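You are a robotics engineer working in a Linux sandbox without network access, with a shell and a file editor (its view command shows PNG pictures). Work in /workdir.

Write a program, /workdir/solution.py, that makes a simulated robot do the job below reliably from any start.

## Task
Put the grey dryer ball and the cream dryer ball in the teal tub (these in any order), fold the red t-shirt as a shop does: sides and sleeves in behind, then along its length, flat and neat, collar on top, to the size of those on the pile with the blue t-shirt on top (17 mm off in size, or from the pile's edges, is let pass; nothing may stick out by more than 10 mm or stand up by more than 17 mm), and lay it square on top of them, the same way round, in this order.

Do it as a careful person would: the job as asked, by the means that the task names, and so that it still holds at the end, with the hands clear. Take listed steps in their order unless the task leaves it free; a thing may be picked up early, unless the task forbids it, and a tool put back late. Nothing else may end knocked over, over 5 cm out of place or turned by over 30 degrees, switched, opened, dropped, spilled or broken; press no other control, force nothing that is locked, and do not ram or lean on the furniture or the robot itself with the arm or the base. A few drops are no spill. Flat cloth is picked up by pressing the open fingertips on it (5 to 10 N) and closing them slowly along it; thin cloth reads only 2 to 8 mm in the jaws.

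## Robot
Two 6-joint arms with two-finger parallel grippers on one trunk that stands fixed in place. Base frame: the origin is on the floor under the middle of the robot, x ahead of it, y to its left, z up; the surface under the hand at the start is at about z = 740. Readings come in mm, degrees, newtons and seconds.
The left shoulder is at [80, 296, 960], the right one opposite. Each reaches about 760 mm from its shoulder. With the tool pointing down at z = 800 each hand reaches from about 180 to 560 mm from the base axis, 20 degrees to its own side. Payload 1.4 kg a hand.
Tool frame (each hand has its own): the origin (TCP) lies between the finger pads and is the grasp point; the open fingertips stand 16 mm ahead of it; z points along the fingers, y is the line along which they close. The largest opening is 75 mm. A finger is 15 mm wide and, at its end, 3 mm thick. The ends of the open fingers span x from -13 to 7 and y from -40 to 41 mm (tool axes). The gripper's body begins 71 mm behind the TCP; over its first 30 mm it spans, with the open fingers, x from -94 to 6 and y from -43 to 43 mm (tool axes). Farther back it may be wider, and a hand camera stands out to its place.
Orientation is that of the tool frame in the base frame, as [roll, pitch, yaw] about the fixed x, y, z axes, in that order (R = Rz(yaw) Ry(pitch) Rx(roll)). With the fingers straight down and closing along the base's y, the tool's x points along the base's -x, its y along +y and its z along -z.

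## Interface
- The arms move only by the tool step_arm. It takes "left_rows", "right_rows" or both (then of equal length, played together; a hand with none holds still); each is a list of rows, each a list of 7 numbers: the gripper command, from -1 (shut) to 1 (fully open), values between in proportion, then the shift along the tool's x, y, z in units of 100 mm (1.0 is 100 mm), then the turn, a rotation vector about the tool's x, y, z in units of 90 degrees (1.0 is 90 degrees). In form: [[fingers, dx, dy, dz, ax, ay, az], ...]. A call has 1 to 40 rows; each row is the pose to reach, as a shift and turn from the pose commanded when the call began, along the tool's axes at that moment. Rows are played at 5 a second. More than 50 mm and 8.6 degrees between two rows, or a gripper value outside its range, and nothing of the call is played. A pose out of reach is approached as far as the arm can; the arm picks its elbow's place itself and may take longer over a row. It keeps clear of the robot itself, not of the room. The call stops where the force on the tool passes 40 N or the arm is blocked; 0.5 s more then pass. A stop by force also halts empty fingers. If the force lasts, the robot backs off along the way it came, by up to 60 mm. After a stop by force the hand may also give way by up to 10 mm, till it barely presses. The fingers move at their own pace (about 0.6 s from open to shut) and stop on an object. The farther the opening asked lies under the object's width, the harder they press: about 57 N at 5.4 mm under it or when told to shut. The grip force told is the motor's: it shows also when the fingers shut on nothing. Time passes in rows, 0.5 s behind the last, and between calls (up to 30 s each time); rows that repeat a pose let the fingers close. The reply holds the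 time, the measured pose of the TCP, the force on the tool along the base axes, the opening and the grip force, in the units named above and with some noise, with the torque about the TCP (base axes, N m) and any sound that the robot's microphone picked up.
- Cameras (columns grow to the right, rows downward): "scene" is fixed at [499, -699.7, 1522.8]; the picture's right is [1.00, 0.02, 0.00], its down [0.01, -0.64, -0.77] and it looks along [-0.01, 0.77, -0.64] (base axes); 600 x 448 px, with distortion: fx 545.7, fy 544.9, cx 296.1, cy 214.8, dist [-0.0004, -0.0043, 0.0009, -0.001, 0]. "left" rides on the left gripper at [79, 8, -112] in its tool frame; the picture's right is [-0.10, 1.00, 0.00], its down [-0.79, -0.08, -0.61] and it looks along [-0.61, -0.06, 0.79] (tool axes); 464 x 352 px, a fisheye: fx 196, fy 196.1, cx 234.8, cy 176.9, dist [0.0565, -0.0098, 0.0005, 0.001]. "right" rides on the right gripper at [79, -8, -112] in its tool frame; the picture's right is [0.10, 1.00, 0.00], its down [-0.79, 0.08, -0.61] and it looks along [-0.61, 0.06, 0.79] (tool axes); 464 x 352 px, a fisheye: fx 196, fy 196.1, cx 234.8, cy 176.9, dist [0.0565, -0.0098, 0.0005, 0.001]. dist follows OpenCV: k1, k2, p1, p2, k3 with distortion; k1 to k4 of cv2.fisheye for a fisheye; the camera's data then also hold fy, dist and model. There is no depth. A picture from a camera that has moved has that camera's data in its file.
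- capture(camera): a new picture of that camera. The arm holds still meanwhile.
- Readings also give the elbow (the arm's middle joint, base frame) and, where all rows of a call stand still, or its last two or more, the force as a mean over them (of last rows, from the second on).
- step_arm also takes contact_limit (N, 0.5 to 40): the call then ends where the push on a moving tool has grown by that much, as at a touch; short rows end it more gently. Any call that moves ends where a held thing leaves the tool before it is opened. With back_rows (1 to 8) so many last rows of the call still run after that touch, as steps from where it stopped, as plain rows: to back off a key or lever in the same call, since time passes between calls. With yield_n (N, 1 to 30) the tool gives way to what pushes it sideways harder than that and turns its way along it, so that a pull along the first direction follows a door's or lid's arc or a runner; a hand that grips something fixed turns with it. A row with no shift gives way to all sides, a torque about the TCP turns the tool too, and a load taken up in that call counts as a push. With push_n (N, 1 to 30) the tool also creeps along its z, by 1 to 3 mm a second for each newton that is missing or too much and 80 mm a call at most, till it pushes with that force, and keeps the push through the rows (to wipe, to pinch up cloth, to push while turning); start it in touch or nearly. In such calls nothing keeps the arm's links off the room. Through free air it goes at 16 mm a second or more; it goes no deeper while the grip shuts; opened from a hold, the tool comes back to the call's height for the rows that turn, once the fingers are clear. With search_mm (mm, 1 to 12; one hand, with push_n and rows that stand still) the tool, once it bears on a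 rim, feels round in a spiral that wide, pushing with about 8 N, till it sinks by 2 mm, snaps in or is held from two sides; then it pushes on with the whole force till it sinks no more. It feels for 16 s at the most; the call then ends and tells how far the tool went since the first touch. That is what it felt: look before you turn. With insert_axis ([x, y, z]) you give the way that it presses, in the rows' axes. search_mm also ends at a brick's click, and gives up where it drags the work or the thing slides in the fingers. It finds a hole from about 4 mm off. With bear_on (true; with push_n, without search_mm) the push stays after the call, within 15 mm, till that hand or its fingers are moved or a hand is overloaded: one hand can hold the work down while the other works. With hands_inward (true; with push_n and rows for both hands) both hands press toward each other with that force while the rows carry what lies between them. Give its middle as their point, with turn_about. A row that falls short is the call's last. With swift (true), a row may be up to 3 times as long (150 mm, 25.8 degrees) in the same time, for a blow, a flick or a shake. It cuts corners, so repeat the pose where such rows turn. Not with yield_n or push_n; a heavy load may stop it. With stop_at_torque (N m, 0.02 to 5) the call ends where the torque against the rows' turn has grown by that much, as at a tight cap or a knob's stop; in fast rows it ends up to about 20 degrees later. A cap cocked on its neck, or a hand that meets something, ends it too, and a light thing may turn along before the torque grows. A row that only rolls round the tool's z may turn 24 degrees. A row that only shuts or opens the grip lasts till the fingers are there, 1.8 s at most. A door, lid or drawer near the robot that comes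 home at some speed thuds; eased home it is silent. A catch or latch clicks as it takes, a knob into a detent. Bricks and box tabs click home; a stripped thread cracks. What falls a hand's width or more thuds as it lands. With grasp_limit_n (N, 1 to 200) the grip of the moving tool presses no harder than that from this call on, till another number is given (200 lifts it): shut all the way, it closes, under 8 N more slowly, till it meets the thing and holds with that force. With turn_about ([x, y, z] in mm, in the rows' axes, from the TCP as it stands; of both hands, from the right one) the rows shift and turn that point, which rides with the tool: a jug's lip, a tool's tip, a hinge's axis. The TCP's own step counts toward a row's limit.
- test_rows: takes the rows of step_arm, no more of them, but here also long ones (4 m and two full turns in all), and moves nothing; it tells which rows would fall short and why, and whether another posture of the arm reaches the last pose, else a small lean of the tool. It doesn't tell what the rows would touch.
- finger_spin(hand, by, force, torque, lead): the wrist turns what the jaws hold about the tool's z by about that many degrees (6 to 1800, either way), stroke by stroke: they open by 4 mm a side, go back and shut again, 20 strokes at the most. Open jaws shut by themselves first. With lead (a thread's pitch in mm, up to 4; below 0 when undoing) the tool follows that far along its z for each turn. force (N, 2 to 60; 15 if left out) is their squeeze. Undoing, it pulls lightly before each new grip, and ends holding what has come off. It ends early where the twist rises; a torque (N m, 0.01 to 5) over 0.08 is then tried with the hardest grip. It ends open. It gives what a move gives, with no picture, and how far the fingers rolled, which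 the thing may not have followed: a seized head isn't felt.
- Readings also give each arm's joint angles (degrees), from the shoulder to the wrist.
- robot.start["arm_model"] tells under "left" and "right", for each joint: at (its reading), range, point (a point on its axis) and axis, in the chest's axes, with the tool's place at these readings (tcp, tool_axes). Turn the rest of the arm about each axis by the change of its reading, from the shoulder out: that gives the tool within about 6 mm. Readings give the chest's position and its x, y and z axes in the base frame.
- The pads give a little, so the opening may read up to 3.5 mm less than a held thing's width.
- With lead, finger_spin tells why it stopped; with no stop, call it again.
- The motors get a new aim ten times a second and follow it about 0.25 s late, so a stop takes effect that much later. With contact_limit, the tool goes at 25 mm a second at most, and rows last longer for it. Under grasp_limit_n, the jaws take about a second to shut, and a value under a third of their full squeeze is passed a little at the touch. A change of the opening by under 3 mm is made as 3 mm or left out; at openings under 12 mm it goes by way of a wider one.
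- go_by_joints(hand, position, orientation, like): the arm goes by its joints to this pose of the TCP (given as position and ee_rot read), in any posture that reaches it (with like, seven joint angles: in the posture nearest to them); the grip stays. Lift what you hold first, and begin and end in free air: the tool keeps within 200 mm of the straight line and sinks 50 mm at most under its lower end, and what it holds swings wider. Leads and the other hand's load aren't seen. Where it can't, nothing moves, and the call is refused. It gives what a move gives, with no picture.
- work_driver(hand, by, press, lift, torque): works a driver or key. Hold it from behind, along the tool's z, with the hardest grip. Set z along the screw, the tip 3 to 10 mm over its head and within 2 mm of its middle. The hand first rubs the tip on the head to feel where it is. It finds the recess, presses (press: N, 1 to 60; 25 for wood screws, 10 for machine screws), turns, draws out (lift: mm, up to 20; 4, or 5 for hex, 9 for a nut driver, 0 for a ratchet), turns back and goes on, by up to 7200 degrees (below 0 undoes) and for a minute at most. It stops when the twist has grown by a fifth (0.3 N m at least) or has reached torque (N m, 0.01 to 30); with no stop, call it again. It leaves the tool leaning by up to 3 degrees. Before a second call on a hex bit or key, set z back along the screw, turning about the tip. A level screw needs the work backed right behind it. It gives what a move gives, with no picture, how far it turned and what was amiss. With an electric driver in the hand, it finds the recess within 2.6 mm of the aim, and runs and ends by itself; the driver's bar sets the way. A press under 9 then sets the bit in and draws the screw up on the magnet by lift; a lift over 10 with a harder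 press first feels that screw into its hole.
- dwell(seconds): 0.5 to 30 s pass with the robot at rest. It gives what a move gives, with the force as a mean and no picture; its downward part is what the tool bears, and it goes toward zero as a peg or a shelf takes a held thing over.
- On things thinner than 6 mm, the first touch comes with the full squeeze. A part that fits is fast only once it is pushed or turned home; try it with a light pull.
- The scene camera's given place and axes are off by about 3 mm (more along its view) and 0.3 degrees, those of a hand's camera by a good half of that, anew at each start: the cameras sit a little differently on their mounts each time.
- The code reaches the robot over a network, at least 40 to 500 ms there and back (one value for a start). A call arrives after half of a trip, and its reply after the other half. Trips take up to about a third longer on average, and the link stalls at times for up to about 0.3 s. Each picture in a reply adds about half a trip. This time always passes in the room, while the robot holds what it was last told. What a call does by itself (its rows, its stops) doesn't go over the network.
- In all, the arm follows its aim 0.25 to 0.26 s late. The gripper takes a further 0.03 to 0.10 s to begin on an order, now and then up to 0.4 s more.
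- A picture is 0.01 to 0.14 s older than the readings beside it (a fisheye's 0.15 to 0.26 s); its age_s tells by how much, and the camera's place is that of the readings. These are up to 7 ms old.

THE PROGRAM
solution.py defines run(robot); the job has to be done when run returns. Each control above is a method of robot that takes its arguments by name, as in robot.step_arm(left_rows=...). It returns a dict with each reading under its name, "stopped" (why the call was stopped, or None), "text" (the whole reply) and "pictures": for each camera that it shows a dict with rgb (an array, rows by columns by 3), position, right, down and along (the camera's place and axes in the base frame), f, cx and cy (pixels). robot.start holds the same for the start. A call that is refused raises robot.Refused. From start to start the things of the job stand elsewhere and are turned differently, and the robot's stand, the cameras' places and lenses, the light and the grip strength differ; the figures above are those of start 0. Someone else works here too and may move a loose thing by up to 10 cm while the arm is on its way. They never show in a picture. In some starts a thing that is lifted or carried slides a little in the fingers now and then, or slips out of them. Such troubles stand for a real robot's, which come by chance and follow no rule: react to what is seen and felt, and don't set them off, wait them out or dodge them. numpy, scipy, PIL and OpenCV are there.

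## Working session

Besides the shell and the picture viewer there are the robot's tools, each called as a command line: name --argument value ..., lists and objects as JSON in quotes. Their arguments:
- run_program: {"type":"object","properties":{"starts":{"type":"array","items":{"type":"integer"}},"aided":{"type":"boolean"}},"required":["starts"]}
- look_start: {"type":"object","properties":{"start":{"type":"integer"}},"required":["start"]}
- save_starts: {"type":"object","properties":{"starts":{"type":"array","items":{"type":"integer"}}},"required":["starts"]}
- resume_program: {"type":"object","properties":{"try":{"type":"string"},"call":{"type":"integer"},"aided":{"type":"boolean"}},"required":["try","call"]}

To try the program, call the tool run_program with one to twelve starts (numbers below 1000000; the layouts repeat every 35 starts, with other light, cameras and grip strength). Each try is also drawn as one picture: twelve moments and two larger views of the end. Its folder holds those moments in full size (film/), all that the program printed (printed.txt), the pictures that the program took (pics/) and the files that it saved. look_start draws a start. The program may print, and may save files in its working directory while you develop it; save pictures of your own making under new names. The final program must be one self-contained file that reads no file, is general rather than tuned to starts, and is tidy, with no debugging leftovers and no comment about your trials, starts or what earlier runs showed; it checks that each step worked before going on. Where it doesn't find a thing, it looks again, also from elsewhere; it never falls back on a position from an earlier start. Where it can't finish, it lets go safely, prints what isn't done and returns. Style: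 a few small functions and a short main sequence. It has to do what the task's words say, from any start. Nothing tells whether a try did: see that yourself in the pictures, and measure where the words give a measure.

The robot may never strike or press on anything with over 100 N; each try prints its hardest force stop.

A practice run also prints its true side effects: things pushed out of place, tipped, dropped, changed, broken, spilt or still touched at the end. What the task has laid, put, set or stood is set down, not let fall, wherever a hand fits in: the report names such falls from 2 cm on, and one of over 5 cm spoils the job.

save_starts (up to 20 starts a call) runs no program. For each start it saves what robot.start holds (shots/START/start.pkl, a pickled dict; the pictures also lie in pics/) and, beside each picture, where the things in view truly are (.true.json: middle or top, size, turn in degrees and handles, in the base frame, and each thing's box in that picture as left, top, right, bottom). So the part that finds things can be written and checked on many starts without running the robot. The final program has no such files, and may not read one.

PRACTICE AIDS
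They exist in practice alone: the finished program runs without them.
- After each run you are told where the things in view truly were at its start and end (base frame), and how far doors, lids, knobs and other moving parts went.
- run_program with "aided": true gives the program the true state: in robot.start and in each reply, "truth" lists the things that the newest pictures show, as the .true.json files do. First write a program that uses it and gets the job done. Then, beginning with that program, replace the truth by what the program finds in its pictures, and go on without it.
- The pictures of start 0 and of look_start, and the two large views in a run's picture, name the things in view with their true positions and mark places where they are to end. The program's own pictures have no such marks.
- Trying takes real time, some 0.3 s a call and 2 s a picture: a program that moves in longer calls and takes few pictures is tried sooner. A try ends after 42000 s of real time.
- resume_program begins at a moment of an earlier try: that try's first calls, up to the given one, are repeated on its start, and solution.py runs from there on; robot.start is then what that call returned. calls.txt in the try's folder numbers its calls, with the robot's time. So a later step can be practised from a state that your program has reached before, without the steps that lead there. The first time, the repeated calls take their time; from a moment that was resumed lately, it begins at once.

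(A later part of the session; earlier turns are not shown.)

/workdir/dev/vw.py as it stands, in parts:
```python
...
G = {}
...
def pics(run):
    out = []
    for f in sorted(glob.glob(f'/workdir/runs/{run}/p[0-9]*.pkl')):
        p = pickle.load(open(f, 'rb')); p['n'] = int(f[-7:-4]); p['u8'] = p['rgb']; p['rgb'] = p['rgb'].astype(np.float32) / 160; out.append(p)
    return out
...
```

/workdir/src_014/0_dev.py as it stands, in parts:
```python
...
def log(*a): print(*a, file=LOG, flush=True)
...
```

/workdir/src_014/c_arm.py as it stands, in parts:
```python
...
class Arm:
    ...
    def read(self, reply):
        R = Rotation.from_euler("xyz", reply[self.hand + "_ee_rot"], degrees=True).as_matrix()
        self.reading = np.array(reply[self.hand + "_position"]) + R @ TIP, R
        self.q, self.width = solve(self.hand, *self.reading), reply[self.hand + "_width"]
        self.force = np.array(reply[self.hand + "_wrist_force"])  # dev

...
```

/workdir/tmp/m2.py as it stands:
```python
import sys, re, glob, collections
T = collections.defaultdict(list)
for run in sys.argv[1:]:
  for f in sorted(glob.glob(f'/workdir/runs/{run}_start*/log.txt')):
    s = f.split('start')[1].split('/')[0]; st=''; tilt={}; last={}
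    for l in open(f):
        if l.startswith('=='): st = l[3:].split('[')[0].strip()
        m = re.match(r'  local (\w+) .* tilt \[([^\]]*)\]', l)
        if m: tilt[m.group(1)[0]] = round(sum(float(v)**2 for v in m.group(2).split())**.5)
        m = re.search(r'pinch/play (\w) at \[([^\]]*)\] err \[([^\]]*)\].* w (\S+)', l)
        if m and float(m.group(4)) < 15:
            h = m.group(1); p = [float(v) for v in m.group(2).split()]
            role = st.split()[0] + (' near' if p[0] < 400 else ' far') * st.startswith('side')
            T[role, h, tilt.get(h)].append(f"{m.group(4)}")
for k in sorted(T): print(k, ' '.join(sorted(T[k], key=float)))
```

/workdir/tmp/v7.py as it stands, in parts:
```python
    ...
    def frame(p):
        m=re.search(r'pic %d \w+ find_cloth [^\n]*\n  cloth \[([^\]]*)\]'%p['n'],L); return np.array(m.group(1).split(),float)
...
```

View /workdir/v/a.png

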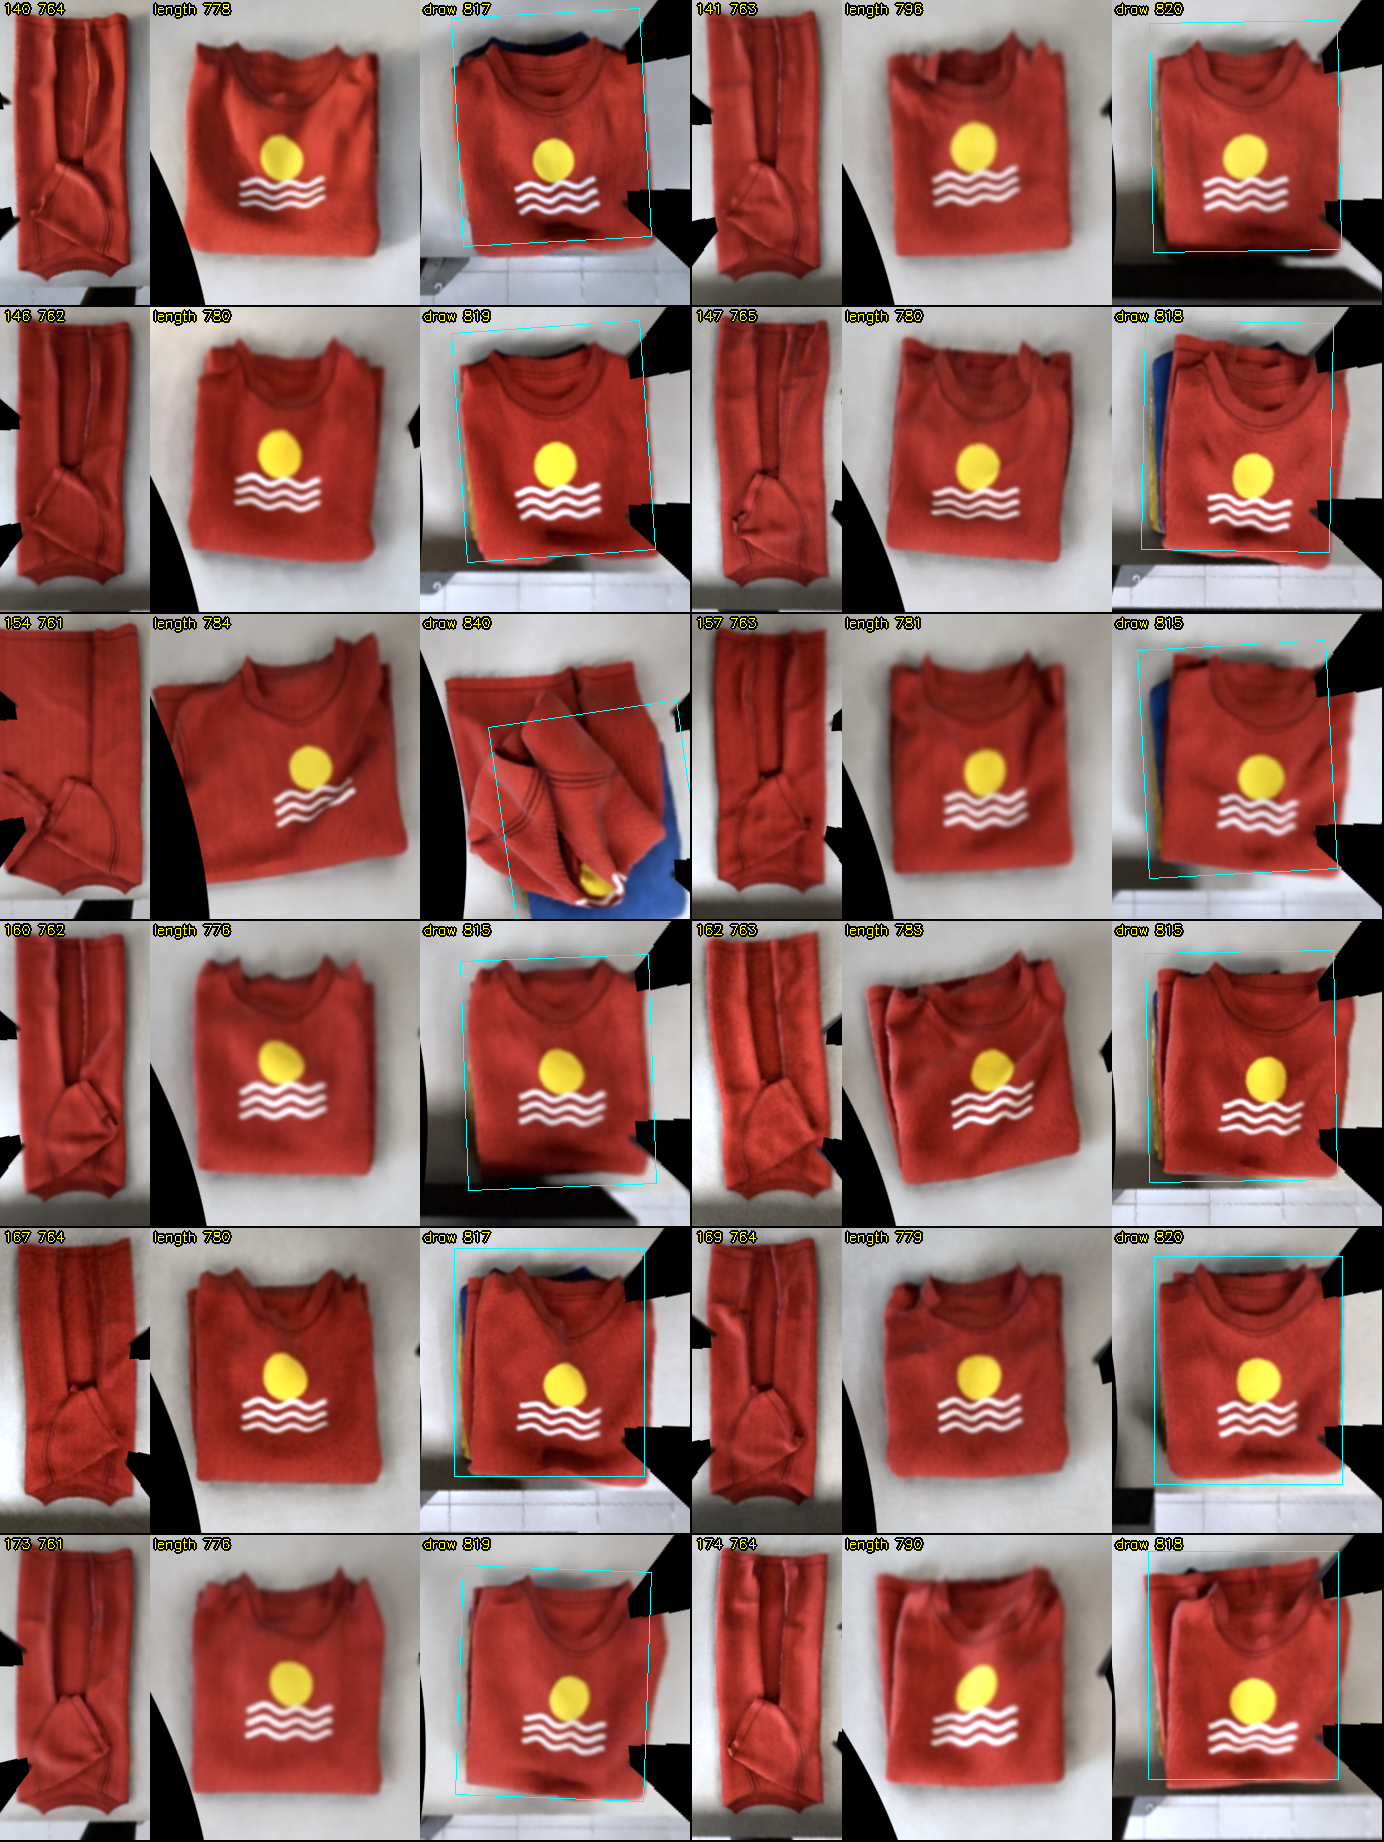

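View /workdir/runs/014_start140/film.png

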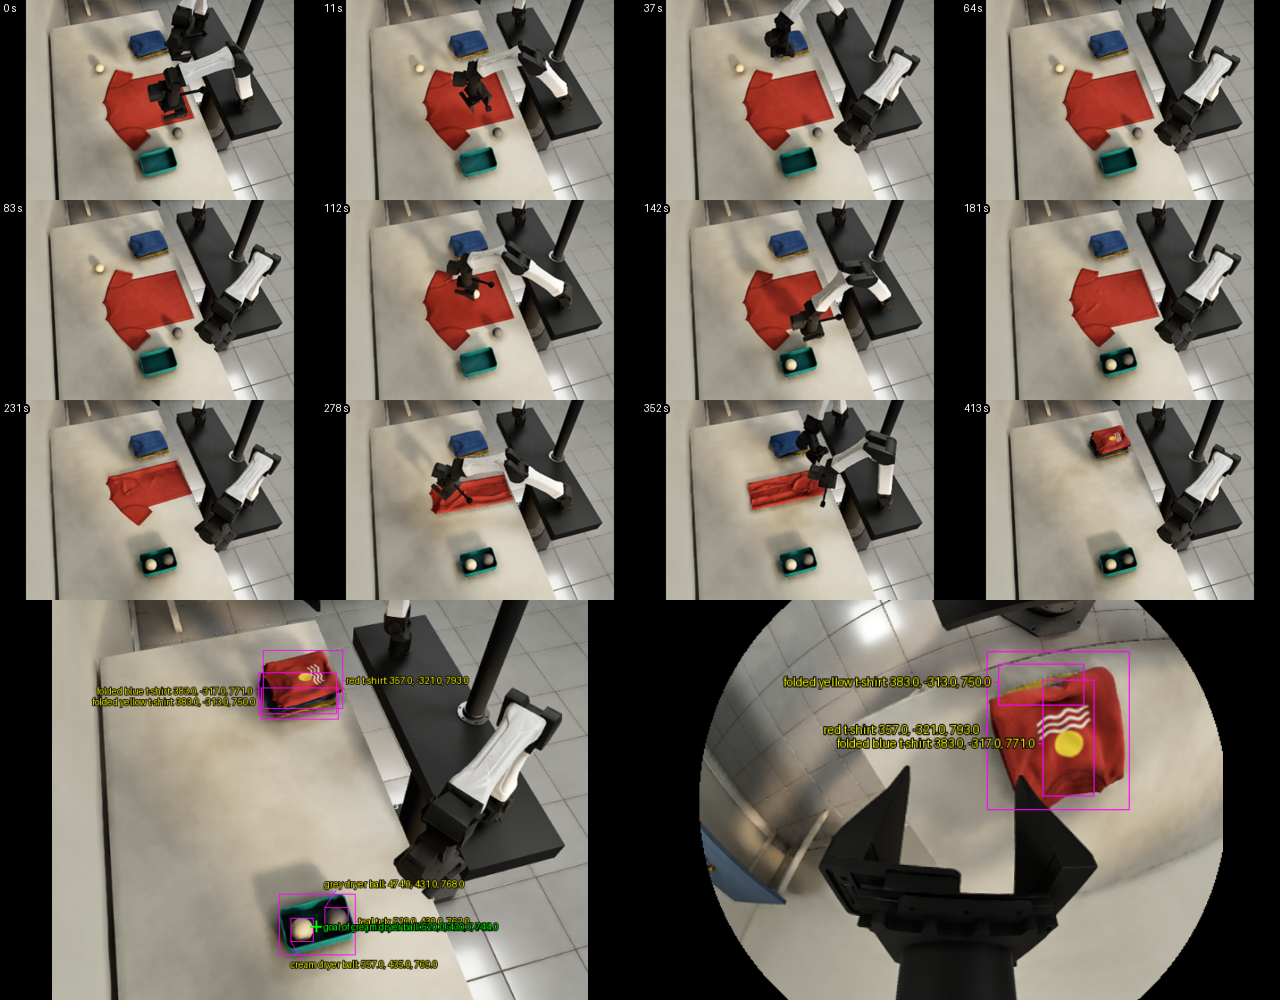

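```bash
cd /workdir; cat > tmp/m4.py <<'EOF'
"""Width profiles of the strips and packets."""
import sys, re, numpy as np
sys.path.insert(0,'/workdir/dev')
from vw import *
np.set_printoptions(precision=0, suppress=True, linewidth=220)
run = sys.argv[1]
def prof(edge, frame, us):
    e = G['local'](frame, edge); n = G['local']([0,0,frame[2]], edge[:,2:])
    out=[]
    for u in us:
        l = e[(abs(e[:,0]-u)<10)&(n[:,1]>0.5),1]; r = e[(abs(e[:,0]-u)<10)&(n[:,1]<-0.5),1]
        out.append([np.median(l) if len(l) else np.nan, np.median(r) if len(r) else np.nan])
    return np.array(out)
for s in sys.argv[2].split(','):
    P = pics(f'{run}_start{s}'); L = open(f'/workdir/runs/{run}_start{s}/log.txt').read()
    cl = [np.array([float(v) for v in m.split()]) for m in re.findall(r'cloth \[([^\]]*)\]', L)]
    C = [p for p in P if p['tag']=='find_shirt']
    line = s
    for k in ([i for i,p in enumerate(C) if p['stage']=='side 2'][-1], len(C)-1):
        p, f = C[k], cl[k]
        e = G['border'](p,'red',G['place'](f,[225,0]),330,747)
        w = prof(e,f,[20,110,220,320,410]); line += f"  {p['stage'][:6]:6} w {w[:,0]-w[:,1]} mid {w.mean(1)}"
    pk = [np.array([float(v) for v in m.split()]) for m in re.findall(r'packet \[([^\]]*)\]', L)]
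    M = [p for p in P if p['tag']=='measure_packet']
    p, f = M[-1], pk[-1]
    e = G['border'](p,'red',G['place'](f,[110,0]),260,798); w = prof(e,f,[25,100,175]); line += f"  pile w {w[:,0]-w[:,1]}"
    print(line)
EOF
python tmp/m4.py 014 140,141,146,147,157,160,162,167,169,173,174; grep -h "held\|  hem \|slant" runs/014_start1{40,62,74,73,47}/log.txt | cut -c1-150
```

```text
140  side 2 w [ nan 186. 184. 184. 188.] mid [nan -2. -3. -3. -5.]  turn   w [184. 186. 183. 182. 184.] mid [ 2.  1. -2.  0.  2.]  pile w [ nan 190. 193.]
141  side 2 w [ nan 176. 171. 170. 166.] mid [nan -0.  1.  1.  0.]  turn   w [179. 181. 174. 172. 169.] mid [-1.  1.  1. -1.  2.]  pile w [177. 175. 181.]
146  side 2 w [181. 183. 177. 176. 175.] mid [-1. -1. -1. -1.  0.]  turn   w [183. 183. 177. 176. 175.] mid [ 1.  3. -1. -1.  2.]  pile w [ nan 184. 187.]
147  side 2 w [ nan 181. 177. 174. 176.] mid [nan -0. -1. -0. -0.]  again  w [177. 186. 174. 172. 172.] mid [ 6.  1. -2.  1.  2.]  pile w [169. 180. 179.]
157  side 2 w [ nan 185. 179. 176. 177.] mid [nan  1. -0.  1. -0.]  turn   w [183. 184. 180. 176. 174.] mid [-0. -3. -1.  1.  0.]  pile w [ nan 186. 186.]
160  side 2 w [ nan 181. 177. 169. 167.] mid [nan  1.  0. -1. -3.]  turn   w [178. 180. 173. 171. 165.] mid [-1.  1.  0.  1.  3.]  pile w [ nan 176. 175.]
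162  side 2 w [ nan 183. 181. 176. 174.] mid [nan  0.  1.  1. -1.]  turn   w [184. 185. 184. 177. 173.] mid [-0. -4. -0.  1. -2.]  pile w [ nan 193. 196.]
167  side 2 w [ nan 189. 184. 180. 176.] mid [nan  4.  4.  2. -1.]  turn   w [187. 192. 186. 180. 178.] mid [-5. -2.  2.  1. -2.]  pile w [ nan 189. 188.]
169  side 2 w [ nan 182. 175. 173. 172.] mid [nan -1.  1.  0. -3.]  again  w [169. 182. 176. 173. 171.] mid [-0. -2.  0.  1. -2.]  pile w [ nan 180. 183.]
173  side 2 w [ nan 191. 189. 183. 185.] mid [nan  7.  5.  4.  2.]  again  w [183. 191. 186. 186. 183.] mid [ 1. -1. -4. -3. -2.]  pile w [179. 187. 193.]
174  side 2 w [ nan 180. 169. 168. 168.] mid [nan -1.  2.  2.  3.]  again  w [177. 177. 173. 165. 166.] mid [ 4. -1. -2.  2.  7.]  pile w [174. 184. 200.]
V {'roll': 2, 'inward': 2, 'aside': 52, 'far_line': 93, 'near_line': 89, 'side_rise': 0.9, 'side_land': 8, 'side_open': 24, 'near_ahead': 1, 'slide_st
  held {'right': array([ 336. , -237.9]), 'left': array([  17.3, -143.5])}
  held {'left': array([335.8, 234.2]), 'right': array([ 17.9, 144. ])}
  hem [682.    7.1 178.8] strip [693.   10.3 180.7]
  held {'left': array([406.5, -68.7]), 'right': array([405.9,  67. ])}
  slant left 20 44.0
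  slant right 20 50.0
  held {'right': array([28.7, -1.8])}
V {'roll': 2, 'inward': 2, 'aside': 52, 'far_line': 93, 'near_line': 89, 'side_rise': 0.9, 'side_land': 8, 'side_open': 24, 'near_ahead': 1, 'slide_st
  held {'left': array([334.2, 237.3]), 'right': array([ 17.3, 142.4])}
  held {'right': array([ 333.2, -237.3]), 'left': array([  17.7, -143.5])}
  hem [665.    5.  183.6] strip [669.    3.8 184.2]
  held {'left': array([405.5, -61.3]), 'right': array([407.1,  69.1])}
  slant left 48 42.0
  slant right 44 42.0
  held {'right': array([31.1, -0.6])}
V {'roll': 2, 'inward': 2, 'aside': 52, 'far_line': 93, 'near_line': 89, 'side_rise': 0.9, 'side_land': 8, 'side_open': 24, 'near_ahead': 1, 'slide_st
  held {'right': array([ 333.9, -235. ]), 'left': array([  18.2, -140.7])}
  held {'left': array([336.6, 237.6]), 'right': array([ 16.1, 144.4])}
  hem [655.7  24.1 176.9] strip [659.6  27.8 179.1]
  held {'left': array([407. , -64.3]), 'right': array([406. ,  63.2])}
  slant left 40 42.0
  slant right 52 42.0
  held {'right': array([31. ,  0.1])}
V {'roll': 2, 'inward': 2, 'aside': 52, 'far_line': 93, 'near_line': 89, 'side_rise': 0.9, 'side_land': 8, 'side_open': 24, 'near_ahead': 1, 'slide_st
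  held {'left': array([334.9, 236.4]), 'right': array([ 19.2, 144.7])}
  held {'right': array([ 336.6, -234.2]), 'left': array([  20.1, -142.9])}
  hem [682.3  -8.2 179.2] strip [697.5  -3.5 179.6]
  held {'left': array([406.2, -68.6]), 'right': array([405.1,  66.6])}
  slant left 20 48.0
  slant right 20 46.0
  held {'right': array([20.3, -1.4])}
V {'roll': 2, 'inward': 2, 'aside': 52, 'far_line': 93, 'near_line': 89, 'side_rise': 0.9, 'side_land': 8, 'side_open': 24, 'near_ahead': 1, 'slide_st
  held {'right': array([ 336.7, -235.9]), 'left': array([  17.7, -141.4])}
  held {'left': array([334.9, 234.8])}
  held {'left': array([334.9, 234.8]), 'right': array([ 13.1, 142.8])}
  hem [663.2   3.5 177.5] strip [676.   11.  181.1]
  held {'left': array([407.1, -66.6]), 'right': array([405. ,  65.9])}
  slant left 20 46.0
  slant right 20 46.0
  held {'right': array([33. , -3.3])}
```

```bash
cd /workdir; for s in 140 141 146 147 154 157 160 162 167 169 173 174; do echo -n "$s "; grep -h "slant [lr]" runs/014_start$s/log.txt | tr -d '\n'; grep -h "^  cloth" runs/014_start$s/log.txt | awk '{printf " %s",$NF}'; echo -n " | local:"; grep -h "^  local" runs/014_start$s/log.txt | sed 's/.*\] \([0-9]*\) tilt.*/\1/' | tr '\n' ' '; echo; done; python tmp/m2.py 012 013 014 | cut -c1-200; grep -h "^  OFF\|^== draw" runs/014_start1{47,57,67,62}/log.txt; python - <<'EOF'
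import sys; sys.path.insert(0,'/workdir/dev')
from vw import *
print([2*len(G['rim'](G['outline'](*f))) for f in ((),(1,),(1,-1))])
EOF
```

```text
140   slant left 20 44.0  slant right 20 50.0 1046 1028 1098 1272 1050 1216 1022 | local:176 152 182 152 148 156 242 
141   slant left 44 42.0  slant right 24 42.0 708 902 890 1182 1068 1148 1062 | local:164 148 170 146 108 158 266 
146   slant left 20 46.0  slant right 44 42.0 1046 1040 1072 1220 1094 1226 896 | local:140 108 178 154 136 152 240 
147   slant left 20 46.0  slant right 20 46.0 1006 1176 1104 1202 1086 1222 1062 1096 1056 | local:178 110 170 122 90 154 156 232 
154   slant left 20 46.0  slant right 20 48.0 1046 1038 788 1058 664 776 558 748 672 | local:176 118 170 104 82 134 100 
157   slant left 20 46.0  slant right 20 44.0 1068 1158 1018 1182 1090 1216 920 | local:176 100 172 148 144 136 242 
160   slant left 44 42.0  slant right 20 44.0 994 1040 1058 1224 1062 1136 988 | local:170 154 166 140 146 150 232 
162   slant left 48 42.0  slant right 44 42.0 1102 1156 1088 1228 1056 1162 880 | local:172 100 166 154 146 112 274 
167   slant left 24 42.0  slant right 20 44.0 1082 1164 1060 1210 950 1154 768 | local:174 110 162 98 148 140 242 
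169   slant left 48 42.0  slant right 60 40.0 978 1054 976 1164 1068 1214 888 928 884 | local:170 156 168 98 154 120 232 
173   slant left 20 48.0  slant right 20 46.0 1144 1068 1066 1234 912 918 970 908 904 | local:178 154 154 102 162 160 240 
174   slant left 40 42.0  slant right 52 42.0 1072 1166 962 1158 1062 1220 918 890 852 | local:168 108 178 118 94 140 260 
  OFF [ 6.3 -3.9] 1.890482016750193
== draw [465.2|3956]
  OFF [-10.1   1.5] -5.639136903433716
  OFF [ 8.9 -3.1] -0.7782102306487579
== draw [415.8|3387]
  OFF [2.6 5.3] -8.683543113759882
  OFF [2.1 2.1] 0.8317042059539999
== draw [409.1|3331]
  OFF [-4.8  1.5] -3.769238218809078
  OFF [-7.4  1.7] 0.23295899637172823
== draw [391.2|3280]
  OFF [ 2.  -3.6] -2.0834722874764524
[1770, 1510, 1250]Traceback (most recent call last):
  File "/workdir/tmp/m2.py", line 15, in <module>
    for k in sorted(T): print(k, ' '.join(sorted(T[k], key=float)))
             ~~~~~~^^^
TypeError: '<' not supported between instances of 'int' and 'NoneType'
```

```bash
cd /workdir; cat tmp/m2.py; python tmp/m2.py 013 014 | cut -c1-260; grep -h "TEXT" runs/014_start154/log.txt runs/014_start147/log.txt | cut -c1-300; tail -5 runs/014_start154/calls.txt | cut -c1-200
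```

```text
import sys, re, glob, collections
T = collections.defaultdict(list)
for run in sys.argv[1:]:
  for f in sorted(glob.glob(f'/workdir/runs/{run}_start*/log.txt')):
    s = f.split('start')[1].split('/')[0]; st=''; tilt={}; last={}
    for l in open(f):
        if l.startswith('=='): st = l[3:].split('[')[0].strip()
        m = re.match(r'  local (\w+) .* tilt \[([^\]]*)\]', l)
        if m: tilt[m.group(1)[0]] = round(sum(float(v)**2 for v in m.group(2).split())**.5)
        m = re.search(r'pinch/play (\w) at \[([^\]]*)\] err \[([^\]]*)\].* w (\S+)', l)
        if m and float(m.group(4)) < 15:
            h = m.group(1); p = [float(v) for v in m.group(2).split()]
            role = st.split()[0] + (' near' if p[0] < 400 else ' far') * st.startswith('side')
            T[role, h, tilt.get(h)].append(f"{m.group(4)}")
for k in sorted(T): print(k, ' '.join(sorted(T[k], key=float)))
('draw', 'r', 0) 2.0 2.0 2.9 3.5 3.6 3.8 3.8 4.0 4.0 4.1 4.2 4.2 4.8 5.1 5.8 5.8 7.0 7.2 7.5 7.6 7.9 8.0 9.0
('flip', 'l', 0) 2.9 2.9 3.0 3.0 4.2 5.1 5.9 5.9 6.2
('flip', 'r', 0) 2.1 4.2 4.2 4.4 4.7 4.8 5.1 6.4 7.0
('length', 'l', 0) 0.0 1.4 1.6 1.8 1.8 2.2 2.2 2.2 2.3 2.4 2.5 2.5 2.5 2.6 2.6 2.7 2.7 2.8 2.9 3.0 3.2 3.3 3.7
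('length', 'l', 3) 0.0
('length', 'l', 6) 1.6
('length', 'r', 0) 1.4 1.6 1.8 2.0 2.0 2.1 2.1 2.2 2.2 2.2 2.3 2.4 2.6 2.7 2.9 3.1 3.1 3.1 3.9 3.9 4.0 4.0 4.8
('side far', 'l', 0) 1.9
('side far', 'l', 2) 1.6 1.8 1.8 1.9 1.9 2.0 2.0 2.0 2.0 2.0 2.0 2.0 2.0 2.0 2.0 2.0 2.0 2.1 2.2 2.4 2.6 3.9
('side far', 'r', 0) 1.9
('side far', 'r', 2) 0.0 1.3 1.8 1.8 1.9 1.9 2.0 2.0 2.0 2.0 2.0 2.0 2.0 2.0 2.1 2.1 2.2 2.2 2.5 2.5 2.5 2.6 2.6
('side far', 'r', 5) 0.0
('side far', 'r', 8) 0.0
('side far', 'r', 11) 0.0
('side near', 'l', 0) 1.9
('side near', 'l', 2) 1.3 1.7 1.8 1.8 2.0 2.0 2.0 2.0 2.0 2.0 2.0 2.1 2.1 2.1 2.1 2.1 2.1 2.2 2.2 2.2 2.2 2.2 2.3
('side near', 'r', 0) 2.2
('side near', 'r', 2) 0.4 2.0 2.1 2.1 2.2 2.2 2.2 2.2 2.2 2.2 2.2 2.3 2.3 2.4 2.6 2.7 2.7 2.7 2.9 3.5 3.6 3.8
('side near', 'r', 5) 1.6
  TEXT fold_side/play ['stopped in row 9 (left hand): the held thing left the tool; the commanded pose is now the measured one']
  TEXT travel/play ['right hand out of reach, approached as far as the arm can: row 2 (row 2: the arm would meet the other arm; short by 12.0 mm and 1.0 degrees)']
  TEXT travel/play ['right hand out of reach, approached as far as the arm can: row 1 (row 1: the arm would meet the other arm; short by 10.0 mm and 1.0 degrees)']
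  TEXT travel/play ['right hand out of reach, approached as far as the arm can: row 1 (row 1: the arm would meet the other arm; short by 12.0 mm and 1.0 degrees)']
  TEXT pinch/play ['right hand out of reach, approached as far as the arm can: row 1 (row 1: the arm would meet the other arm; short by 3.0 mm and 1.0 degrees)']
182 503.7 s capture
183 507.2 s step_arm
184 507.6 s capture
185 511.8 s step_arm
186 512.1 s capture
```

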